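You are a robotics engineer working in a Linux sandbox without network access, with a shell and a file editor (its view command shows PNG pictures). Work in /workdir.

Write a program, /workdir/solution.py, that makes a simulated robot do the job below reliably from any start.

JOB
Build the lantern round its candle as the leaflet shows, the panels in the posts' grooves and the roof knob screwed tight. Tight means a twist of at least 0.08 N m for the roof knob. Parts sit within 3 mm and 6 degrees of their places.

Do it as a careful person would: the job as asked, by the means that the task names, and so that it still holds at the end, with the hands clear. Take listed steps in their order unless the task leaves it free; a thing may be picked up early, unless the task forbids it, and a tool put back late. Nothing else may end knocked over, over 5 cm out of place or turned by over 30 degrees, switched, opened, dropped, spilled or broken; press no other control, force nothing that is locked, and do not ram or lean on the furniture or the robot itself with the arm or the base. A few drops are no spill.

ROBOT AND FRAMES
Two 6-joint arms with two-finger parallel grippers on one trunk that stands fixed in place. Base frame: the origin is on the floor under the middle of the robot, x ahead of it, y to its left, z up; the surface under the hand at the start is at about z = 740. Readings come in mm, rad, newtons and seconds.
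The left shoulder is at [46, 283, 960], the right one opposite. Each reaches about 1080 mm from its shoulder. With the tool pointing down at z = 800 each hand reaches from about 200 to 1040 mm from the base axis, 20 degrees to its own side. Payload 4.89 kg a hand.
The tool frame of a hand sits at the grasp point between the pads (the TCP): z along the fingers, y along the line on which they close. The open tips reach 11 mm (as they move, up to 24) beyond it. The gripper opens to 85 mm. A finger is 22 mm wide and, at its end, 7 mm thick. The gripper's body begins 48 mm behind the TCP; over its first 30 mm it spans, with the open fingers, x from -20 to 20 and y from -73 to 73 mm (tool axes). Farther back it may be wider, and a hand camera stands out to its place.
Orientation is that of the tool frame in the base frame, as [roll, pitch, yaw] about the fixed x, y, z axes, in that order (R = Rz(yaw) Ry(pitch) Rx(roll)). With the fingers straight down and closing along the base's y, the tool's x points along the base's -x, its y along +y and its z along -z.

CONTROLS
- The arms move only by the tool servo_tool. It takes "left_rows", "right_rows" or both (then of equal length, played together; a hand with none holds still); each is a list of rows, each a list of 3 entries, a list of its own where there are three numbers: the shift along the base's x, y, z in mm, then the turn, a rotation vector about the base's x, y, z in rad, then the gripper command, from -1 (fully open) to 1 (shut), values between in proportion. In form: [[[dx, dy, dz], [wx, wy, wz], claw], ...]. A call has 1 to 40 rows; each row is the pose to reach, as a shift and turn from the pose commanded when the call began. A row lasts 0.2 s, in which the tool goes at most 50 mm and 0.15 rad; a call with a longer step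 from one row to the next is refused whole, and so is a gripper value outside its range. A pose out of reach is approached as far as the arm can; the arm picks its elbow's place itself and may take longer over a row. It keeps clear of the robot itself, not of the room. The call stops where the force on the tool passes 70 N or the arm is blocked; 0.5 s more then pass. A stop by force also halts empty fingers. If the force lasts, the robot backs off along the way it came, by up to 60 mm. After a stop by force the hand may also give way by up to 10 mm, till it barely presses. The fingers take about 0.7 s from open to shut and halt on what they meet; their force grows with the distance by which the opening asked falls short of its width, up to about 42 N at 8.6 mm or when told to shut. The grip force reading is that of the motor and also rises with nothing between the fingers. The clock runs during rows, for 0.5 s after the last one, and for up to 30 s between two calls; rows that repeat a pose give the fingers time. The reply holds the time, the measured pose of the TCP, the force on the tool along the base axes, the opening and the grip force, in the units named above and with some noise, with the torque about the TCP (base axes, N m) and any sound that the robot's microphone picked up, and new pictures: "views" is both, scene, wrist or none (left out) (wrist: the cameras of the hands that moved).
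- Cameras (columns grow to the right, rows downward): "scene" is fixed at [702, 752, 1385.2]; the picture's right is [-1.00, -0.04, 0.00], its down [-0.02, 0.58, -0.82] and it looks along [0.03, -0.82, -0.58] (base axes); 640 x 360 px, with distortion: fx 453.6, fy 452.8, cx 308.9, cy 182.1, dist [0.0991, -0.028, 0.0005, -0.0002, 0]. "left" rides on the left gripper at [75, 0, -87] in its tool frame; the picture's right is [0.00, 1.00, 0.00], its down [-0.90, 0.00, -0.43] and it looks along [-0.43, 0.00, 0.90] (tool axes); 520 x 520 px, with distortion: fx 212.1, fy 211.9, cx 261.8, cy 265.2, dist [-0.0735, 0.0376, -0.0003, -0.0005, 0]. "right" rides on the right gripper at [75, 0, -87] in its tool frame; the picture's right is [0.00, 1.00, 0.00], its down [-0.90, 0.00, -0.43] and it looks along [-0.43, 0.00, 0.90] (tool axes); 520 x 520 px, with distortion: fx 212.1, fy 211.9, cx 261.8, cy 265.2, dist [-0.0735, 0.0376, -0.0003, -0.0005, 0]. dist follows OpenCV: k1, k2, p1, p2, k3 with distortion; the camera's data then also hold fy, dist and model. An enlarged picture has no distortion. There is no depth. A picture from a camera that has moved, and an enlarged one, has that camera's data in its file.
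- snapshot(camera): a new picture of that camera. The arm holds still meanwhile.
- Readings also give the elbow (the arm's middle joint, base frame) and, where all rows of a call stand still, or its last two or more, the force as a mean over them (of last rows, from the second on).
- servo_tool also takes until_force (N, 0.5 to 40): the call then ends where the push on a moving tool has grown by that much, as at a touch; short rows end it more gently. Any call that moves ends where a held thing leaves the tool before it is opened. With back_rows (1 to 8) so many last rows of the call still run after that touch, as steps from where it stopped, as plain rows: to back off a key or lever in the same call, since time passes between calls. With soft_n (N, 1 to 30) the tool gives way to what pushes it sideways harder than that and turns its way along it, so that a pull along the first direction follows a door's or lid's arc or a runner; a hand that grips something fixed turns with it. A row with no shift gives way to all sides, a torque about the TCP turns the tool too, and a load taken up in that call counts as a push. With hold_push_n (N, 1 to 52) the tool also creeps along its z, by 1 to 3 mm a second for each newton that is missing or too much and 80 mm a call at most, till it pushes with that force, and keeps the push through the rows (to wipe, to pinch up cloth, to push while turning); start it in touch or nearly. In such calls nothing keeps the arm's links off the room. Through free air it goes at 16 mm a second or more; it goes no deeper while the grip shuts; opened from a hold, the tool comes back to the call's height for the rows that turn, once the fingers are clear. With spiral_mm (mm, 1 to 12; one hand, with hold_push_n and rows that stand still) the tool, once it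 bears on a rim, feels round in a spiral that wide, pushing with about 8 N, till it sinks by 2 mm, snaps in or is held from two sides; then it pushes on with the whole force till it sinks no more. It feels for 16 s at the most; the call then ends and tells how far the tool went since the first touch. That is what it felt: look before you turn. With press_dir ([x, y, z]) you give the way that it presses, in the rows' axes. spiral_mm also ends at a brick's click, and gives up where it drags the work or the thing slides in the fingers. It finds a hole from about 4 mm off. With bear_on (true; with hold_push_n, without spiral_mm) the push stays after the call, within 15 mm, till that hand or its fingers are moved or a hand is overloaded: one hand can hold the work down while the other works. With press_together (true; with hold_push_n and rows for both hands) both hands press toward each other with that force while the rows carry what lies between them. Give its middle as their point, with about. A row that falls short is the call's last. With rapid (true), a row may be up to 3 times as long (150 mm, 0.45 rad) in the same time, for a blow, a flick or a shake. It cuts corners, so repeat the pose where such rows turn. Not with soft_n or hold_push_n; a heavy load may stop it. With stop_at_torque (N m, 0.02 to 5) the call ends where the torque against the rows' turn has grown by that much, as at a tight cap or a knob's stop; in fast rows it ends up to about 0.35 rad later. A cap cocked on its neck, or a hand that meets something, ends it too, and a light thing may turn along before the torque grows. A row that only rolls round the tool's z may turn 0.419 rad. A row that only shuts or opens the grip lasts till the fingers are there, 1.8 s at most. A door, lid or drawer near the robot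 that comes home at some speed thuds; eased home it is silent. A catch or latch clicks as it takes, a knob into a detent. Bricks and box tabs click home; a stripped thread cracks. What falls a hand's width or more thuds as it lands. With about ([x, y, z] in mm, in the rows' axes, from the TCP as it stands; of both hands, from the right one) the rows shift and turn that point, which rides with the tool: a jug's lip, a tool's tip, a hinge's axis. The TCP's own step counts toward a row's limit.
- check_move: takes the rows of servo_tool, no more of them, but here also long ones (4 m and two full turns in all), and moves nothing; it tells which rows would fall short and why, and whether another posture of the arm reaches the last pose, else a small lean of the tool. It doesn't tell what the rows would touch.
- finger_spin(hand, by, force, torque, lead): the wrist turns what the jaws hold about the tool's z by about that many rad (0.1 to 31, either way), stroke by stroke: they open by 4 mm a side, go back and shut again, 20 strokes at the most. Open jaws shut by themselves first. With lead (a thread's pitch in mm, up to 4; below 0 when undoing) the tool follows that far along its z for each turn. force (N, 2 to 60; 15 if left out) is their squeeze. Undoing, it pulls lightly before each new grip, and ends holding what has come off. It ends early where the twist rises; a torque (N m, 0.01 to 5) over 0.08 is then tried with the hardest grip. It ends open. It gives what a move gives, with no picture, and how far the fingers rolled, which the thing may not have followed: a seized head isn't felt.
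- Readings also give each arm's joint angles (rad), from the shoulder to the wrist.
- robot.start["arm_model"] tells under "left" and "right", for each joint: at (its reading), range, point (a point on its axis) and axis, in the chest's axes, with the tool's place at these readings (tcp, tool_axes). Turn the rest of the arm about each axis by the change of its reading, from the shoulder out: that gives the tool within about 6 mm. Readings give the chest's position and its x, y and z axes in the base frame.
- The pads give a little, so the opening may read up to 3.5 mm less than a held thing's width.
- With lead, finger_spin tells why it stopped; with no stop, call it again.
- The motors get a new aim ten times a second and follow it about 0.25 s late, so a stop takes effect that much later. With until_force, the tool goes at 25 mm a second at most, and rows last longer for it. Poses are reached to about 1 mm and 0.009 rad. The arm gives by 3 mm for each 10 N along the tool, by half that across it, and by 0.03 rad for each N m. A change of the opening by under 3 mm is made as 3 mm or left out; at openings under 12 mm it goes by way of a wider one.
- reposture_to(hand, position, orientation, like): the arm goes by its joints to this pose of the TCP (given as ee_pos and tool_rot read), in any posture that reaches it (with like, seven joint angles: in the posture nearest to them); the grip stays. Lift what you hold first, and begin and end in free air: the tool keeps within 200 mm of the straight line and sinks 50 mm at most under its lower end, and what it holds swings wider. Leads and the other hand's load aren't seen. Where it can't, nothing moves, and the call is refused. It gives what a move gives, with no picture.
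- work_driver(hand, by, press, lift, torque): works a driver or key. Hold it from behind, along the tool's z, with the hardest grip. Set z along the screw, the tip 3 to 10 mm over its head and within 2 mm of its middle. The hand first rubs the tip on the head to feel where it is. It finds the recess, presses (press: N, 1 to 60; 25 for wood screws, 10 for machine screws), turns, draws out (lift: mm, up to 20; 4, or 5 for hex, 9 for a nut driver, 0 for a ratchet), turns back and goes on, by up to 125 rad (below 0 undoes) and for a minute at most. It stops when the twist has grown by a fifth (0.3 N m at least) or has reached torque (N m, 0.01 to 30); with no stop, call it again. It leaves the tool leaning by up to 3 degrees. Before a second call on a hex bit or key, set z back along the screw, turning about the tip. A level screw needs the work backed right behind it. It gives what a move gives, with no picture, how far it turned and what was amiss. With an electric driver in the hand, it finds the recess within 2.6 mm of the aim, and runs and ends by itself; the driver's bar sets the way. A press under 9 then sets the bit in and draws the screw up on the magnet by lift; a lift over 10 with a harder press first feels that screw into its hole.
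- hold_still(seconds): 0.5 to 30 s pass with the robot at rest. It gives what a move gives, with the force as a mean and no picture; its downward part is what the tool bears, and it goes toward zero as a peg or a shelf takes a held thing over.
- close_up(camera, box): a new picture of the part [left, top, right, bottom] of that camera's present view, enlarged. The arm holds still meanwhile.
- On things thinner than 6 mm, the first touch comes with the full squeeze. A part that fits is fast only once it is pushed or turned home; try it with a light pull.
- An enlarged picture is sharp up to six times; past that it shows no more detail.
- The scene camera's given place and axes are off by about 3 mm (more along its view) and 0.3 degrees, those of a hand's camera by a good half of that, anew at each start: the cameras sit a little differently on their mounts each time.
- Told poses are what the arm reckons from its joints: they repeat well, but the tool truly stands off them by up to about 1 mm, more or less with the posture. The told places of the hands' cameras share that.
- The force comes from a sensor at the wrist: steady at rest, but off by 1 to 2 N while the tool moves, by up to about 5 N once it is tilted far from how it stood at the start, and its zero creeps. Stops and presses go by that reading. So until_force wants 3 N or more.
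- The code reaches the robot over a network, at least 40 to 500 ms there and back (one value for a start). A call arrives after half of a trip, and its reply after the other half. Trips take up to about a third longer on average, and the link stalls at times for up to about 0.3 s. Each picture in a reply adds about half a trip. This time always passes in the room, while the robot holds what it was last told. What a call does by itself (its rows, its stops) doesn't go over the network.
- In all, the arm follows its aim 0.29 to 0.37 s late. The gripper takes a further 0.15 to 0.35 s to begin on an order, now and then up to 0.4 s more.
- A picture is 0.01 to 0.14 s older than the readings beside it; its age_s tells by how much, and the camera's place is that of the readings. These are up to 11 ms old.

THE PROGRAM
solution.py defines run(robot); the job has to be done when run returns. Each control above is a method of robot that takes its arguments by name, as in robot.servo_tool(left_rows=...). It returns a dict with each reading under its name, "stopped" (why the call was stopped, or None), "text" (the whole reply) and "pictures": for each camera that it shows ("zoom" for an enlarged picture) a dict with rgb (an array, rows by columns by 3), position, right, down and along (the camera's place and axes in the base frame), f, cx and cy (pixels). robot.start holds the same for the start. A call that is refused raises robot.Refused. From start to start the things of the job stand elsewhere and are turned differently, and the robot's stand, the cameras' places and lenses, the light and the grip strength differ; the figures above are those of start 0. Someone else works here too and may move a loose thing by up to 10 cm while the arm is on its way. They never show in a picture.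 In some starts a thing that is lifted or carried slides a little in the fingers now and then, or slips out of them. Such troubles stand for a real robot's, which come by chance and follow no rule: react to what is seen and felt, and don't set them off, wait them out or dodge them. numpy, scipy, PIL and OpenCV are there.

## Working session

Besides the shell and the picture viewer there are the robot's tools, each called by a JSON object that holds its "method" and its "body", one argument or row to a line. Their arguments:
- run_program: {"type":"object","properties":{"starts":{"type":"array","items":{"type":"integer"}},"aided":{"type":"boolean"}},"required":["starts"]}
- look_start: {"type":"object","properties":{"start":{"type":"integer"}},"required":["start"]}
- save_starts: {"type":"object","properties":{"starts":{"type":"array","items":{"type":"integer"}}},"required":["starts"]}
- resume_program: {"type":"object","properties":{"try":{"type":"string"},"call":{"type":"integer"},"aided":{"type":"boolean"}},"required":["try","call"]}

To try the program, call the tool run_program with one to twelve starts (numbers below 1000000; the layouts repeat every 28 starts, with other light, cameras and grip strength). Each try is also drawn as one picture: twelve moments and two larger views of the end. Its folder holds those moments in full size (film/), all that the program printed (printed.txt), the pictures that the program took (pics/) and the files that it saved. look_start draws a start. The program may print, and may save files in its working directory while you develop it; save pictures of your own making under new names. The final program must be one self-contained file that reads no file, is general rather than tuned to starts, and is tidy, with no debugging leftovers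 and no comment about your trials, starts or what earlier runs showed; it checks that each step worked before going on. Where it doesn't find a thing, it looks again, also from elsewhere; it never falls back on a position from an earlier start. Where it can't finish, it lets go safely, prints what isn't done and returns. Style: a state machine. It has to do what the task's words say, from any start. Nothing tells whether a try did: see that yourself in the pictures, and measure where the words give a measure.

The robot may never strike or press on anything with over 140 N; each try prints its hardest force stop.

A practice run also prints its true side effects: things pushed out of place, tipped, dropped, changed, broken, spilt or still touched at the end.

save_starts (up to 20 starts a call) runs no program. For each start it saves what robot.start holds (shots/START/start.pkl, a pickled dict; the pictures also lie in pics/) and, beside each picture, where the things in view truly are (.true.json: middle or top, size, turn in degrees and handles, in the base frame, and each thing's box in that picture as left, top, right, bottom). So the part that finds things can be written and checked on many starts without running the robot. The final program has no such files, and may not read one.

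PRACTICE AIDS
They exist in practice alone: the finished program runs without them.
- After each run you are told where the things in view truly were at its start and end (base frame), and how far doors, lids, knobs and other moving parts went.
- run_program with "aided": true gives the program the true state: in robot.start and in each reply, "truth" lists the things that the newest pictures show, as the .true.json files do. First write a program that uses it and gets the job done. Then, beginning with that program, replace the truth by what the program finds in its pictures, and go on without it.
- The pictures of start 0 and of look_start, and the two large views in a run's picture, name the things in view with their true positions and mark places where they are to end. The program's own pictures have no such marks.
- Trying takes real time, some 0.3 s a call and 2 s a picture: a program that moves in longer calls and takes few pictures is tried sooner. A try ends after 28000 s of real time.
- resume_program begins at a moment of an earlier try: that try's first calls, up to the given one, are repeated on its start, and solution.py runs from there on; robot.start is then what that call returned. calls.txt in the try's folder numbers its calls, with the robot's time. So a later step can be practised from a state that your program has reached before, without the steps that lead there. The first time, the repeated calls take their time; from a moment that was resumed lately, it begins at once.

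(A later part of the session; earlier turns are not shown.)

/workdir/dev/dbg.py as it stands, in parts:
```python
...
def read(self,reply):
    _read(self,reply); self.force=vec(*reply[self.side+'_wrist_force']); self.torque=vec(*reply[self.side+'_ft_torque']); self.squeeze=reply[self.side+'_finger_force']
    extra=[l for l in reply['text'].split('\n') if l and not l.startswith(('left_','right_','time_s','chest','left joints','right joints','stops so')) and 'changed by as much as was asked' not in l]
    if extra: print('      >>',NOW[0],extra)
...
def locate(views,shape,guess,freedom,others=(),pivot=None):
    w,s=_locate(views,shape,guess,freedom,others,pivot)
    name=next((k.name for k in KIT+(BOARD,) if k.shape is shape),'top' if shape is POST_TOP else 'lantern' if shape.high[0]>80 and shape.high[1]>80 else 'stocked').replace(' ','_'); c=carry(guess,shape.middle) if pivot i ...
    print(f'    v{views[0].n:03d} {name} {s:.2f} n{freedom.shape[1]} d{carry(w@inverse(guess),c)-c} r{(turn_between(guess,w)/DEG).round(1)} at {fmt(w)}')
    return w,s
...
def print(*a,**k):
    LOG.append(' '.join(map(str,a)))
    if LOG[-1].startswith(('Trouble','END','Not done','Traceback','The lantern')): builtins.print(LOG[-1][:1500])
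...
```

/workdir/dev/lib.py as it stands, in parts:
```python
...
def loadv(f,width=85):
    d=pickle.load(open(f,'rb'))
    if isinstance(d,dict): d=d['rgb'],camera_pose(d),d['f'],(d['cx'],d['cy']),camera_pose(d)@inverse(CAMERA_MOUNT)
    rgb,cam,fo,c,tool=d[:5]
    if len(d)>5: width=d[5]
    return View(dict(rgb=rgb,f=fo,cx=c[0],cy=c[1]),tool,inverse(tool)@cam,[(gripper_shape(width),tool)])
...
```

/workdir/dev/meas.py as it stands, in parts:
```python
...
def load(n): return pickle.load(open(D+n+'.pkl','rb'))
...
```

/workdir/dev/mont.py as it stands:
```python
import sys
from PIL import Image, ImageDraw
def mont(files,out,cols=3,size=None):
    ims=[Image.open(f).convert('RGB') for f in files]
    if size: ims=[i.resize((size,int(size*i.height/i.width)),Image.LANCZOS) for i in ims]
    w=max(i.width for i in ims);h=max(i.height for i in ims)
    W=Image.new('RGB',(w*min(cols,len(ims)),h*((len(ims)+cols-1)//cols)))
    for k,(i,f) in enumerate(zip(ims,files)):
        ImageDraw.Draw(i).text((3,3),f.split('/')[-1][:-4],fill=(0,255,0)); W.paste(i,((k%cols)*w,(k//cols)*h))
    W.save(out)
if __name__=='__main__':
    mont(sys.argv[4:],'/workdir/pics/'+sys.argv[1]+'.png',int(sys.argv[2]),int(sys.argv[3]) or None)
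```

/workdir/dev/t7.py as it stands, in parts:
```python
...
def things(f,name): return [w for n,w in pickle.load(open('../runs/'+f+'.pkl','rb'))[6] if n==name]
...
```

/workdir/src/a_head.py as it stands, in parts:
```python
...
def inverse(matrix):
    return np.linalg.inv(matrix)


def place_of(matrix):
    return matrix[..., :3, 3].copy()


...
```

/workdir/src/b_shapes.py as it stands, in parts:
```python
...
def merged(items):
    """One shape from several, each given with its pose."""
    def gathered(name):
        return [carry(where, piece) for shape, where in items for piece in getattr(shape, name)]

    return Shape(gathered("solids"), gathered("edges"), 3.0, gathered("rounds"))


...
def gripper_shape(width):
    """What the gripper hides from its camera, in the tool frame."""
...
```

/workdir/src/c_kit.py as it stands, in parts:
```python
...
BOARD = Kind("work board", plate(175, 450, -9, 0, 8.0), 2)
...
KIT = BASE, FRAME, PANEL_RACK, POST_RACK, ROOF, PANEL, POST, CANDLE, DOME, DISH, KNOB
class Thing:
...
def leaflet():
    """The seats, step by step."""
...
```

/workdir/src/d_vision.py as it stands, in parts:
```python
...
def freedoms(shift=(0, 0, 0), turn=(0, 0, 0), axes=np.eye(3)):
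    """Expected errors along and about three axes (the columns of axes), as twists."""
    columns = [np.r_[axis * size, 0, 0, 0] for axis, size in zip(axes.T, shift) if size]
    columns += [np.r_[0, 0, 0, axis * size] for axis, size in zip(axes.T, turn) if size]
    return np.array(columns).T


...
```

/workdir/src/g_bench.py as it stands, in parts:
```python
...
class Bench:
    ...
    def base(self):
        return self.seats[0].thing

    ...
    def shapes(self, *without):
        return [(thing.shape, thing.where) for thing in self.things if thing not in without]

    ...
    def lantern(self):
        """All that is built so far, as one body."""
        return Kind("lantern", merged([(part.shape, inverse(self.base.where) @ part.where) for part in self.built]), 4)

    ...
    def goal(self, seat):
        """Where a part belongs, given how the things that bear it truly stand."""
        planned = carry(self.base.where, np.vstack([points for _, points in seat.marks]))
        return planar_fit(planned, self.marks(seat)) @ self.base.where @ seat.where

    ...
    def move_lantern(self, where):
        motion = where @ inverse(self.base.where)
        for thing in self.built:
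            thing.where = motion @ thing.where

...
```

View /workdir/pics/m1.png

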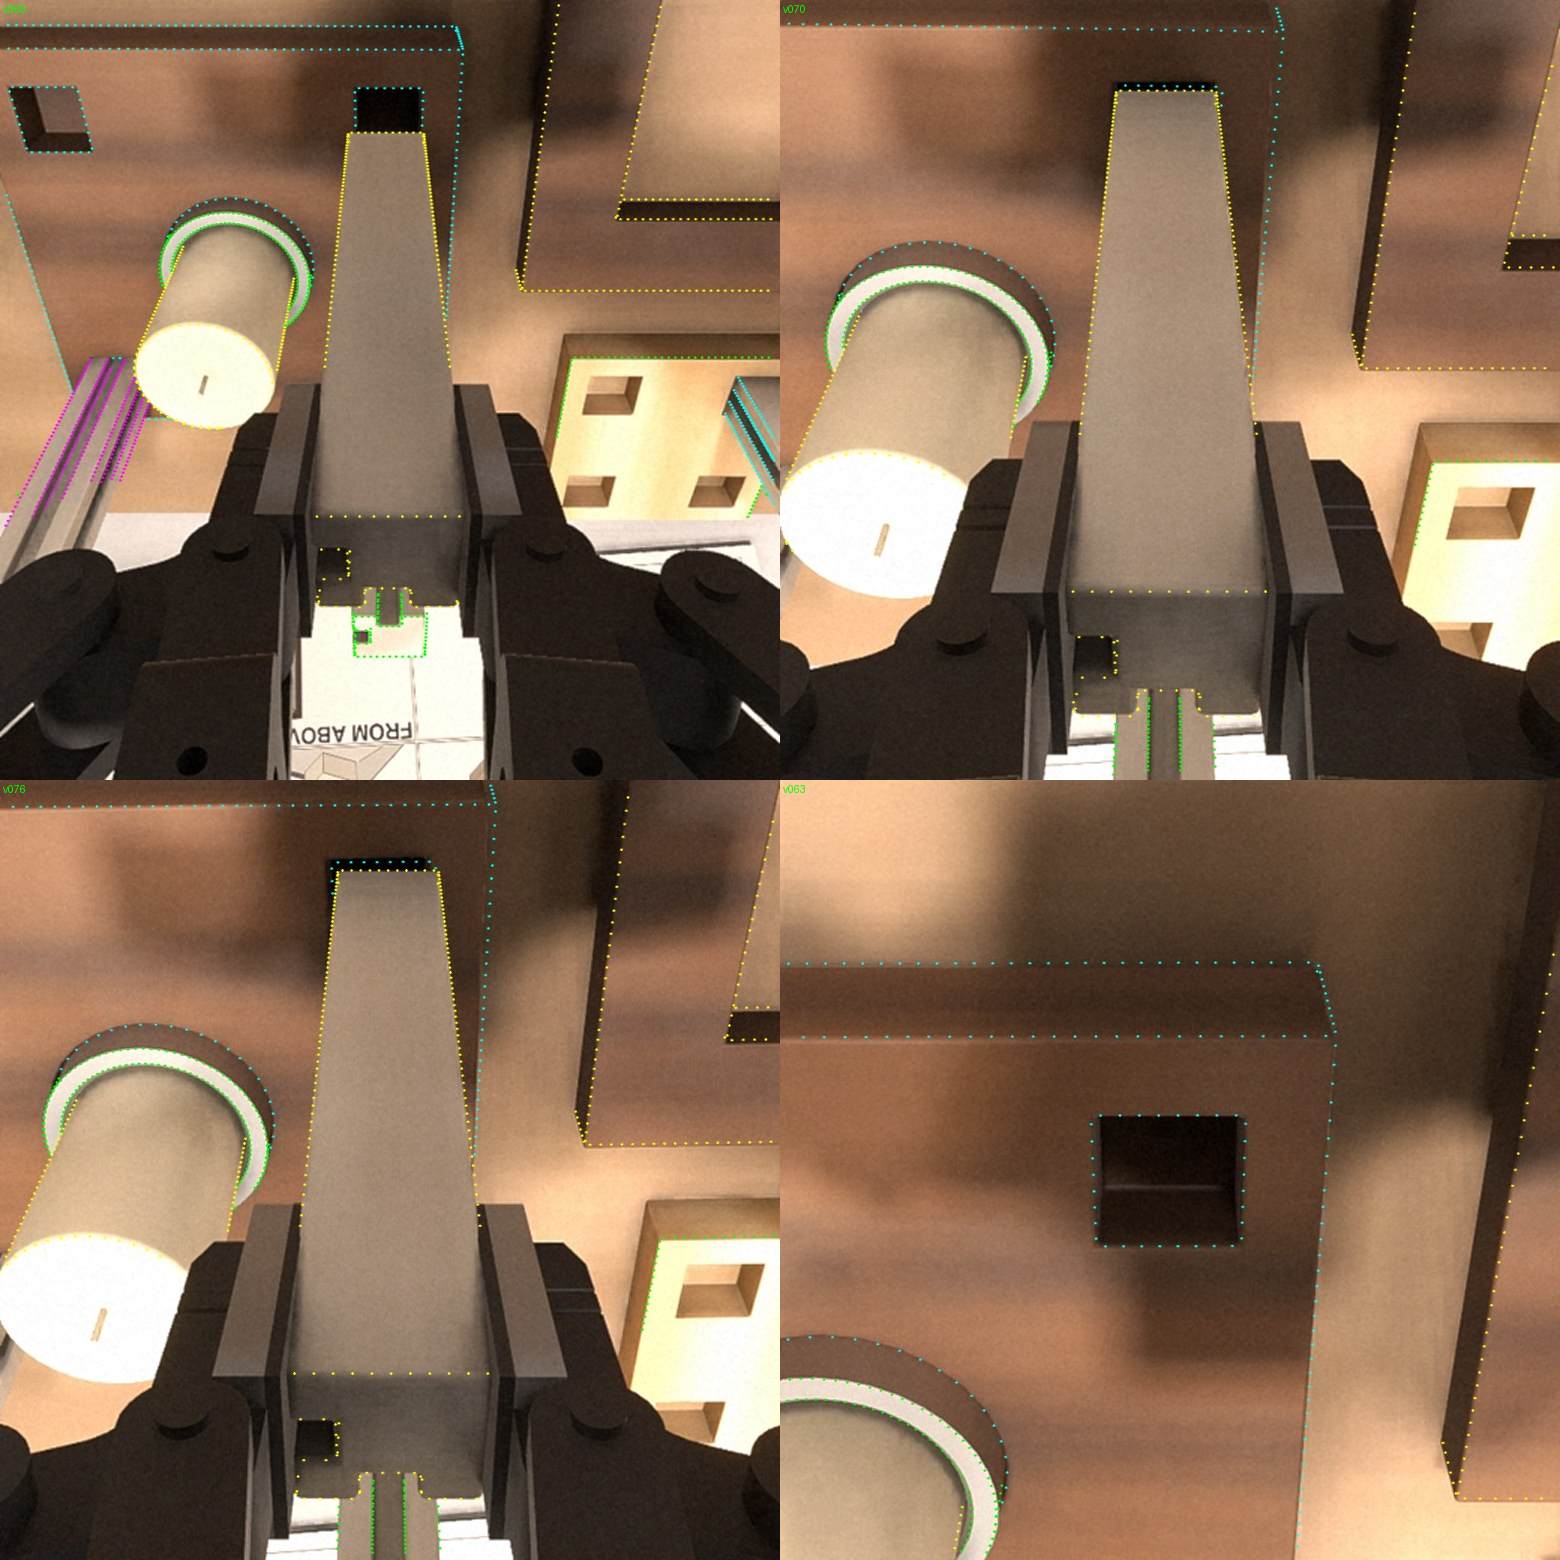

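```bash
cd /workdir; cat > dev/ev_seat.py <<'EOF'
exec(open('/workdir/dev/lib.py').read())
import re
kinds={k.name:k for k in KIT+(BOARD,)}
class H: load=None
def bench_from(things,seats,load):
    B=Bench.__new__(Bench); B.things=[Thing(kinds[n],w.copy()) for n,w in things]; B.lost=[]; B.steps=leaflet(); B.seats=[s for st in B.steps for s in st]
    for s,i in zip(B.seats,seats): s.thing=None if i is None else B.things[i]
    return B
def cases(run):
    S=pickle.load(open(run+'/snaps.pkl','rb')); ks=sorted(S)
    for a,b in zip(ks,ks[1:]):
        if S[a]['state']=='enter':
            yield S[a],S[b]
def methods(B,seat,part,view):
    marks=B.marks(seat); mid=marks.mean(axis=0); base0=B.base.where.copy(); out={}
    def done(name,where,share):
        B.move_lantern(where); out[name]=(place_of(B.goal(seat)),share); B.move_lantern(base0)
    done('keep',base0,0)
    done('old',*locate([view],B.lantern.shape,base0,freedoms((.7,.7,0),(0,0,.7/150)),B.shapes(*B.built),mid))
    done('xy',*locate([view],B.lantern.shape,base0,freedoms((.7,.7,0)),B.shapes(*B.built),mid))
    bearers=list(dict.fromkeys(b.thing for b,_ in seat.marks))
    sh=merged([(t.shape,inverse(base0)@t.where) for t in bearers])
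    done('bear',*locate([view],sh,base0,freedoms((.7,.7,0)),B.shapes(*bearers),mid))
    return out
if __name__=='__main__':
    res=[]
    for run in sorted(sum([glob.glob('/workdir/runs/'+a) for a in sys.argv[1:]],[])):
        for a,b in cases(run):
            n=a['npic']+1
            if not os.path.exists(f'{run}/v{n:03d}.pkl'): continue
            d=pickle.load(open(f'{run}/v{n:03d}.pkl','rb')); view=loadv(f'{run}/v{n:03d}.pkl'); view.blockers=[(gripper_shape(round(d[5])),view.tool)]
            B=bench_from(a['things'],a['seats'],None); part=B.things[a['part']]; part.where=d[6][a['part']][1]; seat=B.seats[a['seat']]
            out=methods(B,seat,part,view)
            ref=b['things'][a['part']][1]; ok=b['state']=='lower'
            ax=B.goal(seat)[:3,:2]
            res.append((run[-2:],n,part.kind.name,ok,b['npic']-a['npic'],{k:((place_of(ref)-p)@ax,s) for k,(p,s) in out.items()}))
            r=res[-1]; print(r[0],r[1],r[2][:5],'ok' if ok else 'FAIL',r[4],' '.join(f'{k}[{e[0]:5.2f} {e[1]:5.2f}]{s:.2f}' for k,(e,s) in r[5].items()),flush=True)
EOF
(python3 dev/ev_seat.py '023_start8*' > /tmp/e1.txt 2>&1 &) ; timeout 560 python3 dev/ev_seat.py '023_start9*' > /tmp/e2.txt 2>&1; sleep 5; wc -l /tmp/e1.txt /tmp/e2.txt; sort -s -k3,3 /tmp/e1.txt /tmp/e2.txt | grep -v " pane" | head -120
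```

```text
   87 /tmp/e1.txt
   84 /tmp/e2.txt
  171 total
84 43 candl ok 1 keep[-0.34  1.28]0.00 old[-0.46  0.31]0.87 xy[-0.51  0.37]0.84 bear[-0.47  0.29]0.99
85 44 candl ok 1 keep[ 0.77  0.01]0.00 old[ 0.42 -0.22]0.88 xy[ 0.41 -0.18]0.88 bear[ 0.49 -0.26]1.00
86 43 candl ok 1 keep[-0.01 -0.06]0.00 old[-0.24 -0.40]0.97 xy[-0.25 -0.34]0.96 bear[-0.19 -0.43]1.00
87 44 candl ok 1 keep[ 0.42  0.46]0.00 old[ 0.43  0.25]0.89 xy[ 0.42  0.27]0.97 bear[ 0.52  0.22]1.00
88 44 candl ok 1 keep[ 0.05  1.13]0.00 old[-0.20  0.66]0.91 xy[-0.23  0.72]0.95 bear[-0.12  0.65]0.98
89 70 candl ok 1 keep[-0.55 -0.20]0.00 old[-0.20 -0.27]0.97 xy[-0.20 -0.26]0.98 bear[-0.13 -0.29]1.00
90 51 candl ok 1 keep[-0.31  0.64]0.00 old[-0.33  0.42]0.95 xy[-0.33  0.41]0.95 bear[-0.36  0.44]0.98
91 47 candl ok 1 keep[ 0.26  0.39]0.00 old[ 0.10 -0.06]0.89 xy[ 0.09  0.03]0.82 bear[ 0.04 -0.06]0.98
92 43 candl ok 1 keep[ 0.29  0.36]0.00 old[ 0.13 -0.12]0.89 xy[ 0.10 -0.05]0.96 bear[ 0.12 -0.14]1.00
93 45 candl ok 1 keep[ 0.64  0.32]0.00 old[ 0.44  0.14]0.98 xy[ 0.44  0.17]0.96 bear[ 0.51  0.11]0.98
94 43 candl ok 1 keep[ 0.08  0.16]0.00 old[ 0.19 -0.12]0.94 xy[ 0.20 -0.08]0.93 bear[ 0.17 -0.13]1.00
95 44 candl ok 1 keep[ 0.44 -0.03]0.00 old[ 0.48 -0.16]0.91 xy[ 0.46 -0.14]0.91 bear[ 0.45 -0.19]0.98
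84 35 dish ok 1 keep[ 0.13  0.73]0.00 old[ 0.24  0.05]0.93 xy[ 0.24  0.05]0.93 bear[ 0.24  0.05]0.93
85 35 dish ok 1 keep[-0.67  0.68]0.00 old[-0.08  0.13]0.95 xy[-0.08  0.13]0.95 bear[-0.08  0.13]0.95
86 35 dish ok 1 keep[-0.24  0.36]0.00 old[ 0.08  0.21]0.95 xy[ 0.08  0.21]0.95 bear[ 0.08  0.21]0.95
87 36 dish ok 1 keep[ 0.17  0.05]0.00 old[ 0.22  0.05]0.90 xy[ 0.22  0.05]0.90 bear[ 0.22  0.05]0.90
88 36 dish ok 1 keep[-0.12  0.19]0.00 old[ 0.32 -0.17]0.88 xy[ 0.32 -0.17]0.88 bear[ 0.32 -0.17]0.88
89 36 dish FAIL 22 keep[58.52 -6.73]0.00 old[56.88 -6.45]0.77 xy[56.85 -7.20]0.78 bear[56.85 -7.20]0.78
89 62 dish ok 1 keep[ 0.10  0.48]0.00 old[ 0.04  0.39]0.95 xy[ 0.04  0.39]0.95 bear[ 0.04  0.39]0.95
90 43 dish ok 1 keep[-0.05 -0.26]0.00 old[-0.21 -0.25]0.83 xy[-0.21 -0.25]0.83 bear[-0.21 -0.25]0.83
91 39 dish ok 1 keep[-0.20  0.81]0.00 old[-0.02  0.26]1.00 xy[-0.02  0.26]1.00 bear[-0.02  0.26]1.00
92 35 dish ok 1 keep[ 0.46  0.10]0.00 old[ 0.24 -0.13]1.00 xy[ 0.25 -0.13]1.00 bear[ 0.24 -0.13]1.00
93 37 dish ok 1 keep[-0.46  0.13]0.00 old[-0.12  0.03]0.81 xy[-0.12  0.03]0.81 bear[-0.12  0.03]0.81
94 35 dish ok 1 keep[ 0.81  0.27]0.00 old[ 0.04 -0.28]0.74 xy[ 0.04 -0.28]0.74 bear[ 0.04 -0.28]0.74
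95 36 dish ok 1 keep[-0.05  0.44]0.00 old[ 0.08  0.13]0.81 xy[ 0.08  0.13]0.88 bear[ 0.08  0.13]0.88
84 158 dome ok 1 keep[ 0.17  0.37]0.00 old[ 0.09  0.05]0.87 xy[ 0.07  0.11]0.93 bear[ 0.07  0.11]0.93
85 152 dome ok 1 keep[ 0.51 -0.16]0.00 old[ 0.55 -0.17]0.91 xy[ 0.55 -0.16]0.91 bear[ 0.55 -0.16]0.91
86 199 dome ok 1 keep[-0.02 -0.12]0.00 old[ 0.32 -0.33]0.75 xy[ 0.32 -0.34]0.75 bear[ 0.32 -0.34]0.75
87 152 dome ok 1 keep[-0.23 -0.06]0.00 old[-0.16 -0.36]0.80 xy[-0.16 -0.34]0.81 bear[-0.16 -0.34]0.81
88 152 dome ok 1 keep[ 0.38 -0.11]0.00 old[ 0.54 -0.36]0.87 xy[ 0.54 -0.37]0.87 bear[ 0.54 -0.37]0.87
89 215 dome ok 1 keep[ 0.09 -0.06]0.00 old[ 0.51 -0.13]0.93 xy[ 0.51 -0.13]0.93 bear[ 0.51 -0.13]0.93
90 169 dome ok 1 keep[ 0.34  0.34]0.00 old[ 0.11  0.46]0.80 xy[ 0.12  0.47]0.86 bear[ 0.12  0.47]0.86
91 159 dome ok 1 keep[ 0.48  0.01]0.00 old[ 0.00  0.14]0.76 xy[ 0.03  0.13]0.78 bear[ 0.03  0.13]0.78
92 151 dome ok 1 keep[-0.21 -0.04]0.00 old[-0.07 -0.33]0.84 xy[-0.07 -0.30]0.83 bear[-0.07 -0.30]0.83
93 168 dome ok 1 keep[ 0.36  0.05]0.00 old[ 0.47  0.40]0.87 xy[ 0.46  0.41]0.87 bear[ 0.46  0.41]0.87
94 151 dome ok 1 keep[ 0.26 -0.29]0.00 old[ 0.24 -0.21]0.92 xy[ 0.29 -0.21]0.91 bear[ 0.29 -0.21]0.90
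95 152 dome ok 1 keep[ 0.01 -0.62]0.00 old[-0.09 -0.26]0.84 xy[-0.09 -0.29]0.73 bear[-0.09 -0.29]0.71
84 167 knob ok 1 keep[-0.41  0.30]0.00 old[-0.13 -0.01]0.75 xy[-0.15 -0.05]0.75 bear[-0.23 -0.13]0.61
85 161 knob ok 1 keep[-1.02  0.17]0.00 old[-0.64  0.13]0.74 xy[-0.72  0.07]0.73 bear[-0.28 -0.29]0.85
86 208 knob ok 1 keep[-0.76 -0.11]0.00 old[-0.37  0.08]0.65 xy[-0.35  0.12]0.67 bear[ 0.33  0.30]0.53
87 161 knob ok 1 keep[-0.03  0.51]0.00 old[-0.07  0.14]0.71 xy[ 0.01  0.23]0.69 bear[ 0.58  0.24]0.79
88 161 knob ok 1 keep[-0.08  0.21]0.00 old[ 0.10 -0.01]0.72 xy[-0.24 -0.51]0.69 bear[ 0.63 -0.70]0.48
89 224 knob ok 1 keep[ 0.04  0.51]0.00 old[ 0.07  0.32]0.71 xy[ 0.07  0.33]0.71 bear[-0.11  0.31]0.54
90 178 knob ok 1 keep[ 0.07 -0.42]0.00 old[ 0.16 -0.09]0.75 xy[ 0.01 -0.21]0.70 bear[ 0.58 -0.07]0.69
91 168 knob ok 1 keep[-0.08  0.10]0.00 old[-0.05  0.08]0.69 xy[-0.06  0.06]0.69 bear[ 0.53 -0.02]0.71
92 160 knob ok 1 keep[ 0.08  0.03]0.00 old[-0.17 -0.03]0.71 xy[-0.10  0.11]0.68 bear[ 0.60  0.33]0.67
93 177 knob ok 1 keep[ 0.17 -0.40]0.00 old[ 0.05 -0.22]0.66 xy[ 0.37  0.09]0.69 bear[-0.03  0.48]0.57
94 160 knob ok 1 keep[ 0.33  0.13]0.00 old[ 0.46 -0.14]0.86 xy[ 0.29 -0.41]0.77 bear[ 1.48 -0.35]0.70
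95 161 knob ok 1 keep[-0.14  0.80]0.00 old[ 0.04  0.46]0.70 xy[-0.12  0.25]0.70 bear[-0.18  0.18]0.41
84 52 post ok 1 keep[-0.37 -0.01]0.00 old[-0.06  0.07]0.73 xy[-0.25  0.12]0.69 bear[-0.53 -0.01]0.86
84 61 post ok 1 keep[ 0.07 -0.64]0.00 old[ 0.01 -0.51]0.99 xy[ 0.02 -0.52]0.97 bear[ 0.04 -0.53]0.98
84 70 post ok 1 keep[-0.06  0.02]0.00 old[ 0.02  0.13]0.77 xy[-0.22  0.23]0.79 bear[-0.47  0.22]0.98
84 79 post ok 1 keep[ 0.58 -0.24]0.00 old[ 0.51 -0.08]0.82 xy[ 0.64 -0.33]0.81 bear[ 0.49  0.06]0.90
85 53 post ok 1 keep[-0.18 -0.14]0.00 old[ 0.23  0.17]0.76 xy[ 0.24  0.17]0.76 bear[-0.41  0.05]0.83
85 62 post ok 1 keep[-0.69 -0.15]0.00 old[-0.08 -0.45]0.95 xy[-0.19 -0.25]0.94 bear[-0.24 -0.41]0.92
85 71 post ok 1 keep[ 0.06  0.16]0.00 old[ 0.20 -0.02]0.83 xy[ 0.03  0.26]0.82 bear[-0.01  0.11]0.91
85 80 post ok 1 keep[ 0.05  1.01]0.00 old[ 0.27  0.49]0.76 xy[ 0.39  0.42]0.75 bear[ 0.07  0.26]0.87
86 52 post ok 1 keep[-0.08  0.33]0.00 old[ 0.09  0.04]0.66 xy[ 0.13  0.02]0.66 bear[-0.60 -0.10]0.87
86 61 post ok 1 keep[-0.35  0.05]0.00 old[-0.20 -0.27]0.82 xy[-0.18 -0.30]0.85 bear[-0.36 -0.50]0.99
86 70 post FAIL 22 keep[ 0.03  2.15]0.00 old[ 0.90  1.17]0.70 xy[-0.08  1.94]0.67 bear[-0.51  2.02]0.82
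86 96 post ok 8 keep[ 0.63  0.42]0.00 old[ 1.12 -0.21]0.72 xy[ 0.12  0.55]0.69 bear[-0.30  0.62]0.88
86 112 post ok 1 keep[ 0.26 -0.51]0.00 old[ 0.12 -0.59]0.80 xy[ 0.13 -0.62]0.81 bear[ 0.05 -0.44]0.92
87 53 post ok 1 keep[ 0.31 -0.00]0.00 old[ 0.19  0.18]0.73 xy[ 0.42  0.03]0.72 bear[-0.29 -0.07]0.97
87 62 post ok 1 keep[-0.21  0.27]0.00 old[-0.15 -0.03]0.79 xy[-0.16 -0.01]0.78 bear[-0.10 -0.11]1.00
87 71 post ok 1 keep[-0.23 -0.30]0.00 old[-0.08 -0.09]0.84 xy[-0.05 -0.11]0.84 bear[-0.30 -0.09]0.93
87 80 post ok 1 keep[ 0.06 -0.13]0.00 old[ 0.05 -0.11]0.84 xy[ 0.21 -0.36]0.80 bear[ 0.24 -0.08]0.92
88 53 post ok 1 keep[-0.21  0.12]0.00 old[ 0.19  0.35]0.70 xy[ 0.19  0.34]0.69 bear[-0.36  0.18]0.83
88 62 post ok 1 keep[-0.03 -0.20]0.00 old[-0.38 -0.14]0.98 xy[-0.34 -0.23]0.94 bear[-0.49 -0.32]0.98
88 71 post ok 1 keep[-0.48 -0.38]0.00 old[-0.38 -0.17]0.95 xy[-0.38 -0.15]0.96 bear[-0.26  0.01]1.00
88 80 post ok 1 keep[-0.28  0.09]0.00 old[-0.03  0.27]0.81 xy[-0.12  0.30]0.81 bear[-0.35  0.33]0.95
89 79 post ok 1 keep[-0.24 -0.23]0.00 old[ 0.13  0.24]0.77 xy[ 0.18  0.20]0.77 bear[-0.08  0.15]0.96
89 88 post ok 1 keep[-0.38  0.25]0.00 old[-0.27 -0.09]0.96 xy[-0.27 -0.04]0.96 bear[-0.27 -0.04]0.97
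89 97 post ok 1 keep[-0.61 -0.14]0.00 old[-0.64 -0.19]0.83 xy[-0.65 -0.15]0.83 bear[-0.69 -0.06]0.96
89 106 post ok 1 keep[ 0.11 -0.20]0.00 old[-0.33 -0.24]0.78 xy[-0.16 -0.36]0.79 bear[-0.24 -0.49]0.90
90 60 post ok 1 keep[ 0.42  0.07]0.00 old[ 0.40  0.08]0.68 xy[ 0.24  0.13]0.64 bear[-0.16 -0.06]0.96
90 69 post ok 1 keep[-0.32  0.10]0.00 old[-0.14 -0.00]0.94 xy[-0.15  0.08]0.95 bear[ 0.09  0.15]1.00
90 78 post ok 1 keep[ 0.17  0.16]0.00 old[ 0.14  0.24]0.82 xy[ 0.35  0.14]0.78 bear[-0.01  0.14]0.96
90 87 post ok 1 keep[ 0.17 -0.23]0.00 old[ 0.23 -0.14]0.74 xy[ 0.16 -0.03]0.75 bear[ 0.12  0.21]0.96
91 56 post ok 1 keep[-0.90 -0.23]0.00 old[-0.19 -0.16]0.67 xy[-0.34 -0.11]0.70 bear[-0.63 -0.26]0.73
91 66 post ok 1 keep[-0.31 -0.07]0.00 old[-0.29  0.11]0.92 xy[-0.26  0.09]0.93 bear[-0.29 -0.11]0.98
91 77 post ok 1 keep[-0.83 -0.06]0.00 old[-0.31 -0.11]0.85 xy[-0.67  0.07]0.85 bear[-0.20 -0.02]0.96
91 86 post ok 1 keep[-0.06  0.14]0.00 old[-0.28  0.27]0.82 xy[-0.14 -0.12]0.81 bear[-0.33  0.22]0.92
92 52 post ok 1 keep[ 0.26 -0.12]0.00 old[ 0.06  0.19]0.73 xy[-0.10  0.27]0.72 bear[-0.13  0.12]0.87
92 61 post ok 1 keep[-0.38 -0.60]0.00 old[-0.02 -0.36]0.96 xy[-0.03 -0.34]0.96 bear[-0.00 -0.28]0.99
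92 70 post ok 1 keep[ 0.29  0.30]0.00 old[ 0.28  0.28]0.77 xy[ 0.30  0.16]0.81 bear[ 0.06  0.30]0.91
92 79 post ok 1 keep[-0.24  0.55]0.00 old[ 0.33  0.31]0.79 xy[-0.09  0.47]0.78 bear[-0.02  0.35]0.94
93 54 post ok 1 keep[-0.20  0.18]0.00 old[-0.01  0.17]0.63 xy[ 0.03  0.16]0.66 bear[-0.78  0.04]0.84
93 63 post ok 1 keep[ 0.36 -0.02]0.00 old[ 0.59 -0.30]0.96 xy[ 0.54 -0.21]0.93 bear[ 0.42 -0.38]0.98
93 72 post ok 1 keep[-0.03 -0.12]0.00 old[-0.12  0.02]0.81 xy[ 0.12 -0.07]0.81 bear[-0.24 -0.05]0.99
93 82 post ok 3 keep[ 0.27  0.10]0.00 old[-0.13  0.06]0.81 xy[-0.19  0.17]0.81 bear[-0.27  0.27]0.89
94 52 post ok 1 keep[ 0.63  0.20]0.00 old[ 0.50  0.30]0.67 xy[ 0.71  0.23]0.64 bear[-0.11  0.14]0.91
94 61 post ok 1 keep[-0.07  0.10]0.00 old[ 0.04 -0.06]0.74 xy[ 0.02 -0.06]0.71 bear[-0.13 -0.21]1.00
94 70 post ok 1 keep[-0.44 -0.13]0.00 old[-0.39 -0.20]0.82 xy[-0.50  0.04]0.82 bear[-0.43  0.02]0.98
94 79 post ok 1 keep[ 0.47  0.02]0.00 old[ 0.25  0.26]0.81 xy[ 0.45  0.17]0.77 bear[ 0.18  0.36]0.95
95 53 post ok 1 keep[-0.35  0.00]0.00 old[-0.19 -0.03]0.80 xy[-0.27  0.01]0.80 bear[-0.26 -0.09]0.89
95 62 post ok 1 keep[-0.46  0.27]0.00 old[-0.24  0.46]1.00 xy[-0.25  0.47]1.00 bear[-0.18  0.51]1.00
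95 71 post ok 1 keep[ 0.44  0.61]0.00 old[ 0.35  0.34]0.81 xy[ 0.44  0.21]0.81 bear[ 0.36  0.22]0.97
95 80 post ok 1 keep[ 0.61 -0.06]0.00 old[ 0.29 -0.06]0.84 xy[ 0.34 -0.18]0.83 bear[ 0.20 -0.13]0.96
84 150 roof ok 1 keep[ 0.45  0.09]0.00 old[ 0.18 -0.10]0.97 xy[ 0.19 -0.08]0.96 bear[ 0.14 -0.32]0.97
85 144 roof ok 1 keep[ 0.12 -0.24]0.00 old[ 0.19 -0.38]0.94 xy[ 0.17 -0.39]0.88 bear[ 0.11 -0.63]0.93
86 191 roof ok 1 keep[-0.06  0.55]0.00 old[ 0.28  0.42]0.98 xy[ 0.28  0.42]0.97 bear[ 0.26  0.20]0.99
87 144 roof ok 1 keep[ 0.82  0.53]0.00 old[ 0.61  0.20]0.89 xy[ 0.63  0.29]0.88 bear[ 0.59  0.11]0.83
88 144 roof ok 1 keep[ 0.76 -0.04]0.00 old[ 0.72 -0.02]0.97 xy[ 0.72 -0.01]0.96 bear[ 0.70 -0.06]0.98
89 207 roof ok 1 keep[ 0.87 -0.27]0.00 old[ 0.30 -0.03]0.97 xy[ 0.31 -0.09]0.96 bear[ 0.34 -0.46]0.97
90 151 roof ok 1 keep[-0.38 -0.30]0.00 old[-0.17 -0.04]0.95 xy[-0.18 -0.03]0.95 bear[-0.25 -0.21]0.98
91 151 roof ok 1 keep[ 0.65 -0.09]0.00 old[ 0.55 -0.12]0.89 xy[ 0.54 -0.13]0.88 bear[ 0.48 -0.31]0.93
92 143 roof ok 1 keep[ 0.70  0.32]0.00 old[ 0.41  0.09]0.95 xy[ 0.42  0.12]0.95 bear[ 0.38  0.00]0.95
93 160 roof ok 1 keep[ 0.24  0.07]0.00 old[ 0.11 -0.14]0.89 xy[ 0.16 -0.11]0.87 bear[ 0.13 -0.32]0.88
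94 143 roof ok 1 keep[ 0.31 -0.62]0.00 old[ 0.12 -0.51]0.97 xy[ 0.13 -0.52]0.98 bear[ 0.09 -0.84]0.98
95 144 roof ok 1 keep[ 0.22 -0.71]0.00 old[ 0.29 -0.61]0.99 xy[ 0.29 -0.60]0.98 bear[ 0.28 -0.68]0.98
84 142 top f ok 1 keep[ 0.35 -0.17]0.00 old[ 0.33  0.08]0.84 xy[ 0.34  0.09]0.84 bear[ 0.06 -0.10]0.90
85 136 top f ok 1 keep[ 0.03 -0.02]0.00 old[ 0.05  0.02]0.87 xy[ 0.08  0.03]0.86 bear[ 0.06 -0.25]0.95
86 168 top f ok 1 keep[ 0.41 -0.60]0.00 old[ 0.33 -0.43]0.89 xy[ 0.29 -0.46]0.89 bear[ 0.05 -0.62]0.96
87 136 top f ok 1 keep[ 0.67 -0.07]0.00 old[ 0.65 -0.11]0.86 xy[ 0.64 -0.11]0.86 bear[ 0.32 -0.07]0.97
88 136 top f ok 1 keep[ 0.48  0.18]0.00 old[ 0.17  0.32]0.87 xy[ 0.18  0.33]0.86 bear[-0.16  0.20]0.93
89 197 top f ok 2 keep[ 0.42  0.34]0.00 old[ 0.12  0.31]0.84 xy[ 0.13  0.32]0.84 bear[-0.11  0.34]0.91
90 143 top f ok 1 keep[ 0.18  0.46]0.00 old[ 0.14  0.48]0.85 xy[ 0.15  0.48]0.86 bear[-0.18  0.43]0.93
91 143 top f ok 1 keep[ 0.46  0.29]0.00 old[ 0.26  0.29]0.89 xy[ 0.25  0.29]0.89 bear[ 0.16  0.20]0.95
92 135 top f ok 1 keep[-0.62  0.04]0.00 old[-0.55 -0.17]0.85 xy[-0.53 -0.13]0.85 bear[-1.12  0.15]0.95
93 150 top f ok 2 keep[ 0.46 -0.23]0.00 old[ 0.22 -0.32]0.86 xy[ 0.24 -0.30]0.86 bear[-0.06 -0.43]0.93
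```

```bash
cd /workdir; python3 dev/mont.py m1 2 700 runs/023_start89/v035.jpg runs/023_start89/v036.jpg runs/023_start89/v062.jpg runs/023_start94/v035.jpg; sort -s -k3,3 /tmp/e1.txt /tmp/e2.txt | grep  " pane" | awk '{print}' | cut -c1-130 | head -50; grep -n "v03[5-9]\|v04[0-6]" runs/023_start89/log.txt | grep lantern | cut -c1-140
```

```text
84 88 panel ok 4 keep[-0.71 -0.42]0.00 old[-0.56 -0.37]0.90 xy[-0.61 -0.38]0.91 bear[-0.49 -0.40]0.88
84 100 panel ok 4 keep[-0.19 -0.55]0.00 old[-0.01 -0.39]0.88 xy[-0.03 -0.40]0.88 bear[ 0.02 -0.44]0.87
84 112 panel ok 4 keep[ 0.56 -0.35]0.00 old[ 0.40 -0.14]0.84 xy[ 0.48 -0.15]0.83 bear[-0.02 -0.19]0.85
84 124 panel ok 4 keep[ 0.91 -0.16]0.00 old[ 0.54 -0.08]0.89 xy[ 0.49 -0.07]0.89 bear[ 0.81  0.10]0.89
85 89 panel ok 4 keep[-1.68  0.02]0.00 old[-1.55  0.09]0.91 xy[-1.63  0.07]0.91 bear[-1.60  0.12]0.80
85 101 panel ok 4 keep[-1.21  0.63]0.00 old[-0.78  0.58]0.88 xy[-0.79  0.58]0.89 bear[-0.52  0.46]0.96
85 113 panel ok 4 keep[ 0.94 -0.37]0.00 old[ 0.54 -0.27]0.85 xy[ 0.67 -0.30]0.85 bear[ 0.21 -0.45]0.85
85 125 panel ok 4 keep[ 1.40  0.37]0.00 old[ 1.16  0.20]0.82 xy[ 1.13  0.20]0.82 bear[ 1.39  0.23]0.76
86 121 panel ok 4 keep[-5.06 -1.08]0.00 old[-4.94 -1.09]0.83 xy[-4.99 -1.08]0.83 bear[-4.59 -1.01]0.84
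86 133 panel ok 4 keep[-0.73 -0.02]0.00 old[-0.46 -0.07]0.87 xy[-0.52 -0.09]0.88 bear[-0.26 -0.06]0.89
86 145 panel ok 4 keep[ 1.06 -0.37]0.00 old[ 1.24 -0.31]0.80 xy[ 1.33 -0.33]0.79 bear[ 0.93 -0.23]0.87
86 157 panel ok 4 keep[ 0.03  0.23]0.00 old[ 0.11  0.07]0.89 xy[ 0.01  0.10]0.89 bear[-0.11  0.22]0.99
87 89 panel ok 4 keep[ 0.35  0.25]0.00 old[ 0.54  0.30]0.86 xy[ 0.35  0.23]0.86 bear[ 0.59  0.18]0.95
87 101 panel ok 4 keep[-0.78  0.23]0.00 old[-0.62  0.30]0.88 xy[-0.70  0.26]0.88 bear[-1.01  0.18]0.99
87 113 panel ok 4 keep[ 0.49  0.05]0.00 old[ 0.39 -0.06]0.82 xy[ 0.42 -0.07]0.82 bear[ 0.03 -0.16]0.90
87 125 panel ok 4 keep[ 0.74  0.29]0.00 old[ 0.81 -0.04]0.81 xy[ 0.71 -0.03]0.83 bear[ 0.81  0.08]0.87
88 89 panel ok 4 keep[-0.48 -0.44]0.00 old[-0.33 -0.37]0.88 xy[-0.46 -0.38]0.87 bear[-0.13 -0.38]0.87
88 101 panel ok 4 keep[-0.28  0.58]0.00 old[-0.30  0.50]0.91 xy[-0.36  0.49]0.90 bear[-0.11  0.48]0.99
88 113 panel ok 4 keep[ 0.95  0.11]0.00 old[ 0.80  0.05]0.85 xy[ 0.86  0.03]0.86 bear[ 0.43 -0.01]0.88
88 125 panel ok 4 keep[-0.72 -0.23]0.00 old[-0.38 -0.29]0.84 xy[-0.53 -0.27]0.84 bear[-0.30 -0.11]0.86
89 115 panel ok 4 keep[-0.95  0.06]0.00 old[-0.73  0.24]0.88 xy[-0.82  0.23]0.88 bear[-1.10  0.36]0.90
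89 127 panel ok 4 keep[ 0.10 -0.32]0.00 old[-0.07  0.01]0.85 xy[-0.11  0.01]0.85 bear[ 0.37 -0.30]0.98
89 139 panel ok 4 keep[ 0.56  0.21]0.00 old[ 0.49 -0.04]0.84 xy[ 0.51 -0.05]0.84 bear[ 0.43 -0.13]0.94
89 151 panel ok 5 keep[ 1.15  0.45]0.00 old[ 2.51  0.37]0.62 xy[ 2.86  0.30]0.60 bear[ 1.88  0.52]0.87
89 186 panel ok 4 keep[ 1.13  0.88]0.00 old[ 1.52  0.96]0.79 xy[ 1.44  0.96]0.79 bear[ 1.23  1.49]0.95
90 96 panel ok 4 keep[-0.33 -0.23]0.00 old[-0.41 -0.04]0.87 xy[-0.49 -0.05]0.88 bear[-0.32  0.06]0.85
90 108 panel ok 4 keep[-0.90 -0.78]0.00 old[-0.80 -0.81]0.92 xy[-0.83 -0.82]0.92 bear[-0.77 -0.88]0.90
90 120 panel ok 4 keep[ 0.18 -0.45]0.00 old[-0.00 -0.05]0.89 xy[ 0.08 -0.07]0.89 bear[-0.18 -0.02]0.98
90 132 panel ok 4 keep[-0.05  0.62]0.00 old[-0.14  0.37]0.90 xy[-0.20  0.38]0.90 bear[-0.19  0.24]0.97
91 96 panel ok 4 keep[ 0.96  0.89]0.00 old[ 0.62  0.81]0.87 xy[ 0.73  0.76]0.86 bear[ 0.56  0.78]0.89
91 108 panel ok 4 keep[-0.41 -0.31]0.00 old[-0.66 -0.24]0.86 xy[-0.65 -0.24]0.86 bear[-0.39 -0.42]0.84
91 120 panel ok 4 keep[ 2.32  0.70]0.00 old[ 2.20  0.59]0.81 xy[ 2.21  0.59]0.81 bear[ 1.91  0.48]0.91
91 132 panel ok 4 keep[-0.17 -0.15]0.00 old[ 0.14  0.10]0.88 xy[ 0.12  0.10]0.89 bear[ 0.24  0.12]0.75
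92 88 panel ok 4 keep[-0.37 -0.45]0.00 old[-0.32 -0.63]0.90 xy[-0.34 -0.64]0.91 bear[-0.18 -0.59]0.82
92 100 panel ok 4 keep[ 0.28  0.69]0.00 old[-0.04  0.60]0.86 xy[ 0.04  0.61]0.86 bear[ 0.16  0.48]0.93
92 112 panel ok 4 keep[ 0.72  0.16]0.00 old[ 0.61  0.13]0.88 xy[ 0.62  0.13]0.88 bear[ 0.24 -0.04]0.94
92 124 panel ok 4 keep[-0.44  0.56]0.00 old[-0.37  0.57]0.89 xy[-0.40  0.58]0.89 bear[-0.26  0.56]0.83
93 93 panel ok 4 keep[-0.36  0.32]0.00 old[-0.28  0.54]0.93 xy[-0.31  0.53]0.93 bear[-0.26  0.57]0.93
93 115 panel ok 4 keep[-0.60 -0.19]0.00 old[-0.78  0.12]0.91 xy[-0.72  0.13]0.91 bear[-0.58  0.02]0.95
93 127 panel ok 4 keep[ 1.21 -0.21]0.00 old[ 1.36 -0.05]0.85 xy[ 1.36 -0.05]0.85 bear[ 1.30 -0.06]0.96
93 139 panel ok 4 keep[-0.23  0.28]0.00 old[-0.25  0.33]0.90 xy[-0.27  0.34]0.90 bear[-0.12  0.43]0.95
94 88 panel ok 4 keep[-0.52 -0.21]0.00 old[-0.25 -0.33]0.87 xy[-0.38 -0.36]0.87 bear[-0.68 -0.14]0.92
94 100 panel ok 4 keep[-0.41  0.45]0.00 old[-0.43  0.87]0.87 xy[-0.48  0.86]0.88 bear[-0.14  0.61]0.95
94 112 panel ok 4 keep[ 0.06 -0.34]0.00 old[-0.12 -0.16]0.86 xy[-0.09 -0.16]0.87 bear[-0.02 -0.09]1.00
94 124 panel ok 4 keep[ 0.62  0.08]0.00 old[ 0.25 -0.21]0.90 xy[ 0.22 -0.20]0.89 bear[ 0.20 -0.14]0.95
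95 89 panel ok 4 keep[-2.17 -0.05]0.00 old[-1.99  0.41]0.88 xy[-2.03  0.41]0.88 bear[-2.07  0.46]0.87
95 101 panel ok 4 keep[-0.12  0.60]0.00 old[-0.01  0.74]0.92 xy[-0.03  0.73]0.92 bear[ 0.09  0.79]0.90
95 113 panel ok 4 keep[ 0.72 -0.53]0.00 old[ 0.47 -0.61]0.91 xy[ 0.53 -0.61]0.91 bear[ 0.35 -0.74]0.99
95 125 panel ok 4 keep[ 2.15  1.09]0.00 old[ 1.70  0.77]0.94 xy[ 1.71  0.76]0.94 bear[ 1.85  0.78]0.98
162:    v035 lantern 0.98 n3 d[-0.33  0.06  0.  ] r[ 0.  0. -0.] at [775.7   36.03 749.  ] y-0.0 t[0. 0.]
170:    v036 lantern 0.77 n3 d[ 1.64 -0.28  0.  ] r[0. 0. 0.] at [777.35  35.75 749.  ] y0.0 t[0. 0.]
171:    v036 lantern 0.84 n3 d[ 1.59 -1.22  0.  ] r[0. 0. 0.] at [777.3   34.81 749.  ] y0.0 t[0. 0.]
180:    v037 lantern 0.79 n3 d[-0.35 -0.49  0.  ] r[ 0.  0. -0.] at [777.    35.25 749.  ] y-0.0 t[0. 0.]
181:    v037 lantern 0.69 n3 d[-0.33  0.12  0.  ] r[ 0.  0. -0.] at [777.02  35.86 749.  ] y-0.0 t[0. 0.]
192:    v038 lantern 0.74 n3 d[0.32 1.2  0.  ] r[0. 0. 0.] at [777.33  36.46 749.  ] y-0.0 t[0. 0.]
193:    v038 lantern 0.77 n3 d[0.34 1.25 0.  ] r[0. 0. 0.] at [777.34  36.5  749.  ] y-0.0 t[0. 0.]
200:    v039 lantern 0.82 n3 d[-0.05 -0.28  0.  ] r[0. 0. 0.] at [777.27  36.18 749.  ] y-0.0 t[0. 0.]
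207:    v040 lantern 0.76 n3 d[0.14 0.07 0.  ] r[0. 0. 0.] at [777.41  36.26 749.  ] y0.0 t[0. 0.]
208:    v040 lantern 0.76 n3 d[0.14 0.08 0.  ] r[0. 0. 0.] at [777.41  36.26 749.  ] y0.0 t[0. 0.]
215:    v041 lantern 0.75 n3 d[0.04 0.09 0.  ] r[ 0.  0. -0.] at [777.45  36.35 749.  ] y-0.0 t[0. 0.]
216:    v041 lantern 0.76 n3 d[0.04 0.12 0.  ] r[ 0.  0. -0.] at [777.45  36.37 749.  ] y-0.0 t[0. 0.]
224:    v042 lantern 0.80 n3 d[-0.8  -0.95  0.  ] r[ 0.  0. -0.] at [776.65  35.39 749.  ] y-0.0 t[0. 0.]
225:    v042 lantern 0.78 n3 d[-0.77  0.2   0.  ] r[ 0.  0. -0.] at [776.68  36.55 749.  ] y-0.0 t[0. 0.]
231:    v043 lantern 0.60 n3 d[1.49 0.06 0.  ] r[0. 0. 0.] at [778.14  35.45 749.  ] y-0.0 t[0. 0.]
232:    v043 lantern 1.00 n3 d[ 6.01 -1.21  0.  ] r[ 0.  0. -0.] at [782.66  34.18 749.  ] y-0.0 t[0. 0.]
240:    v044 lantern 0.65 n3 d[1.74 0.47 0.  ] r[0. 0. 0.] at [784.4   34.65 749.  ] y-0.0 t[0. 0.]
241:    v044 lantern 1.00 n3 d[ 5.31 -0.92  0.  ] r[ 0.  0. -0.] at [787.98  33.26 749.  ] y-0.0 t[0. 0.]
248:    v045 lantern 0.75 n3 d[ 1.86 -0.49  0.  ] r[0. 0. 0.] at [789.84  32.77 749.  ] y-0.0 t[0. 0.]
249:    v045 lantern 0.87 n3 d[-11.64   2.49   0.  ] r[ 0.  0. -0.] at [776.33  35.75 749.  ] y-0.0 t[0. 0.]
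256:    v046 lantern 0.61 n3 d[ 1.63 -0.68  0.  ] r[0. 0. 0.] at [791.47  32.1  749.  ] y-0.0 t[0. 0.]
257:    v046 lantern 1.00 n3 d[4.4  0.79 0.  ] r[0. 0. 0.] at [794.23  33.56 749.  ] y-0.0 t[0. 0.]
```

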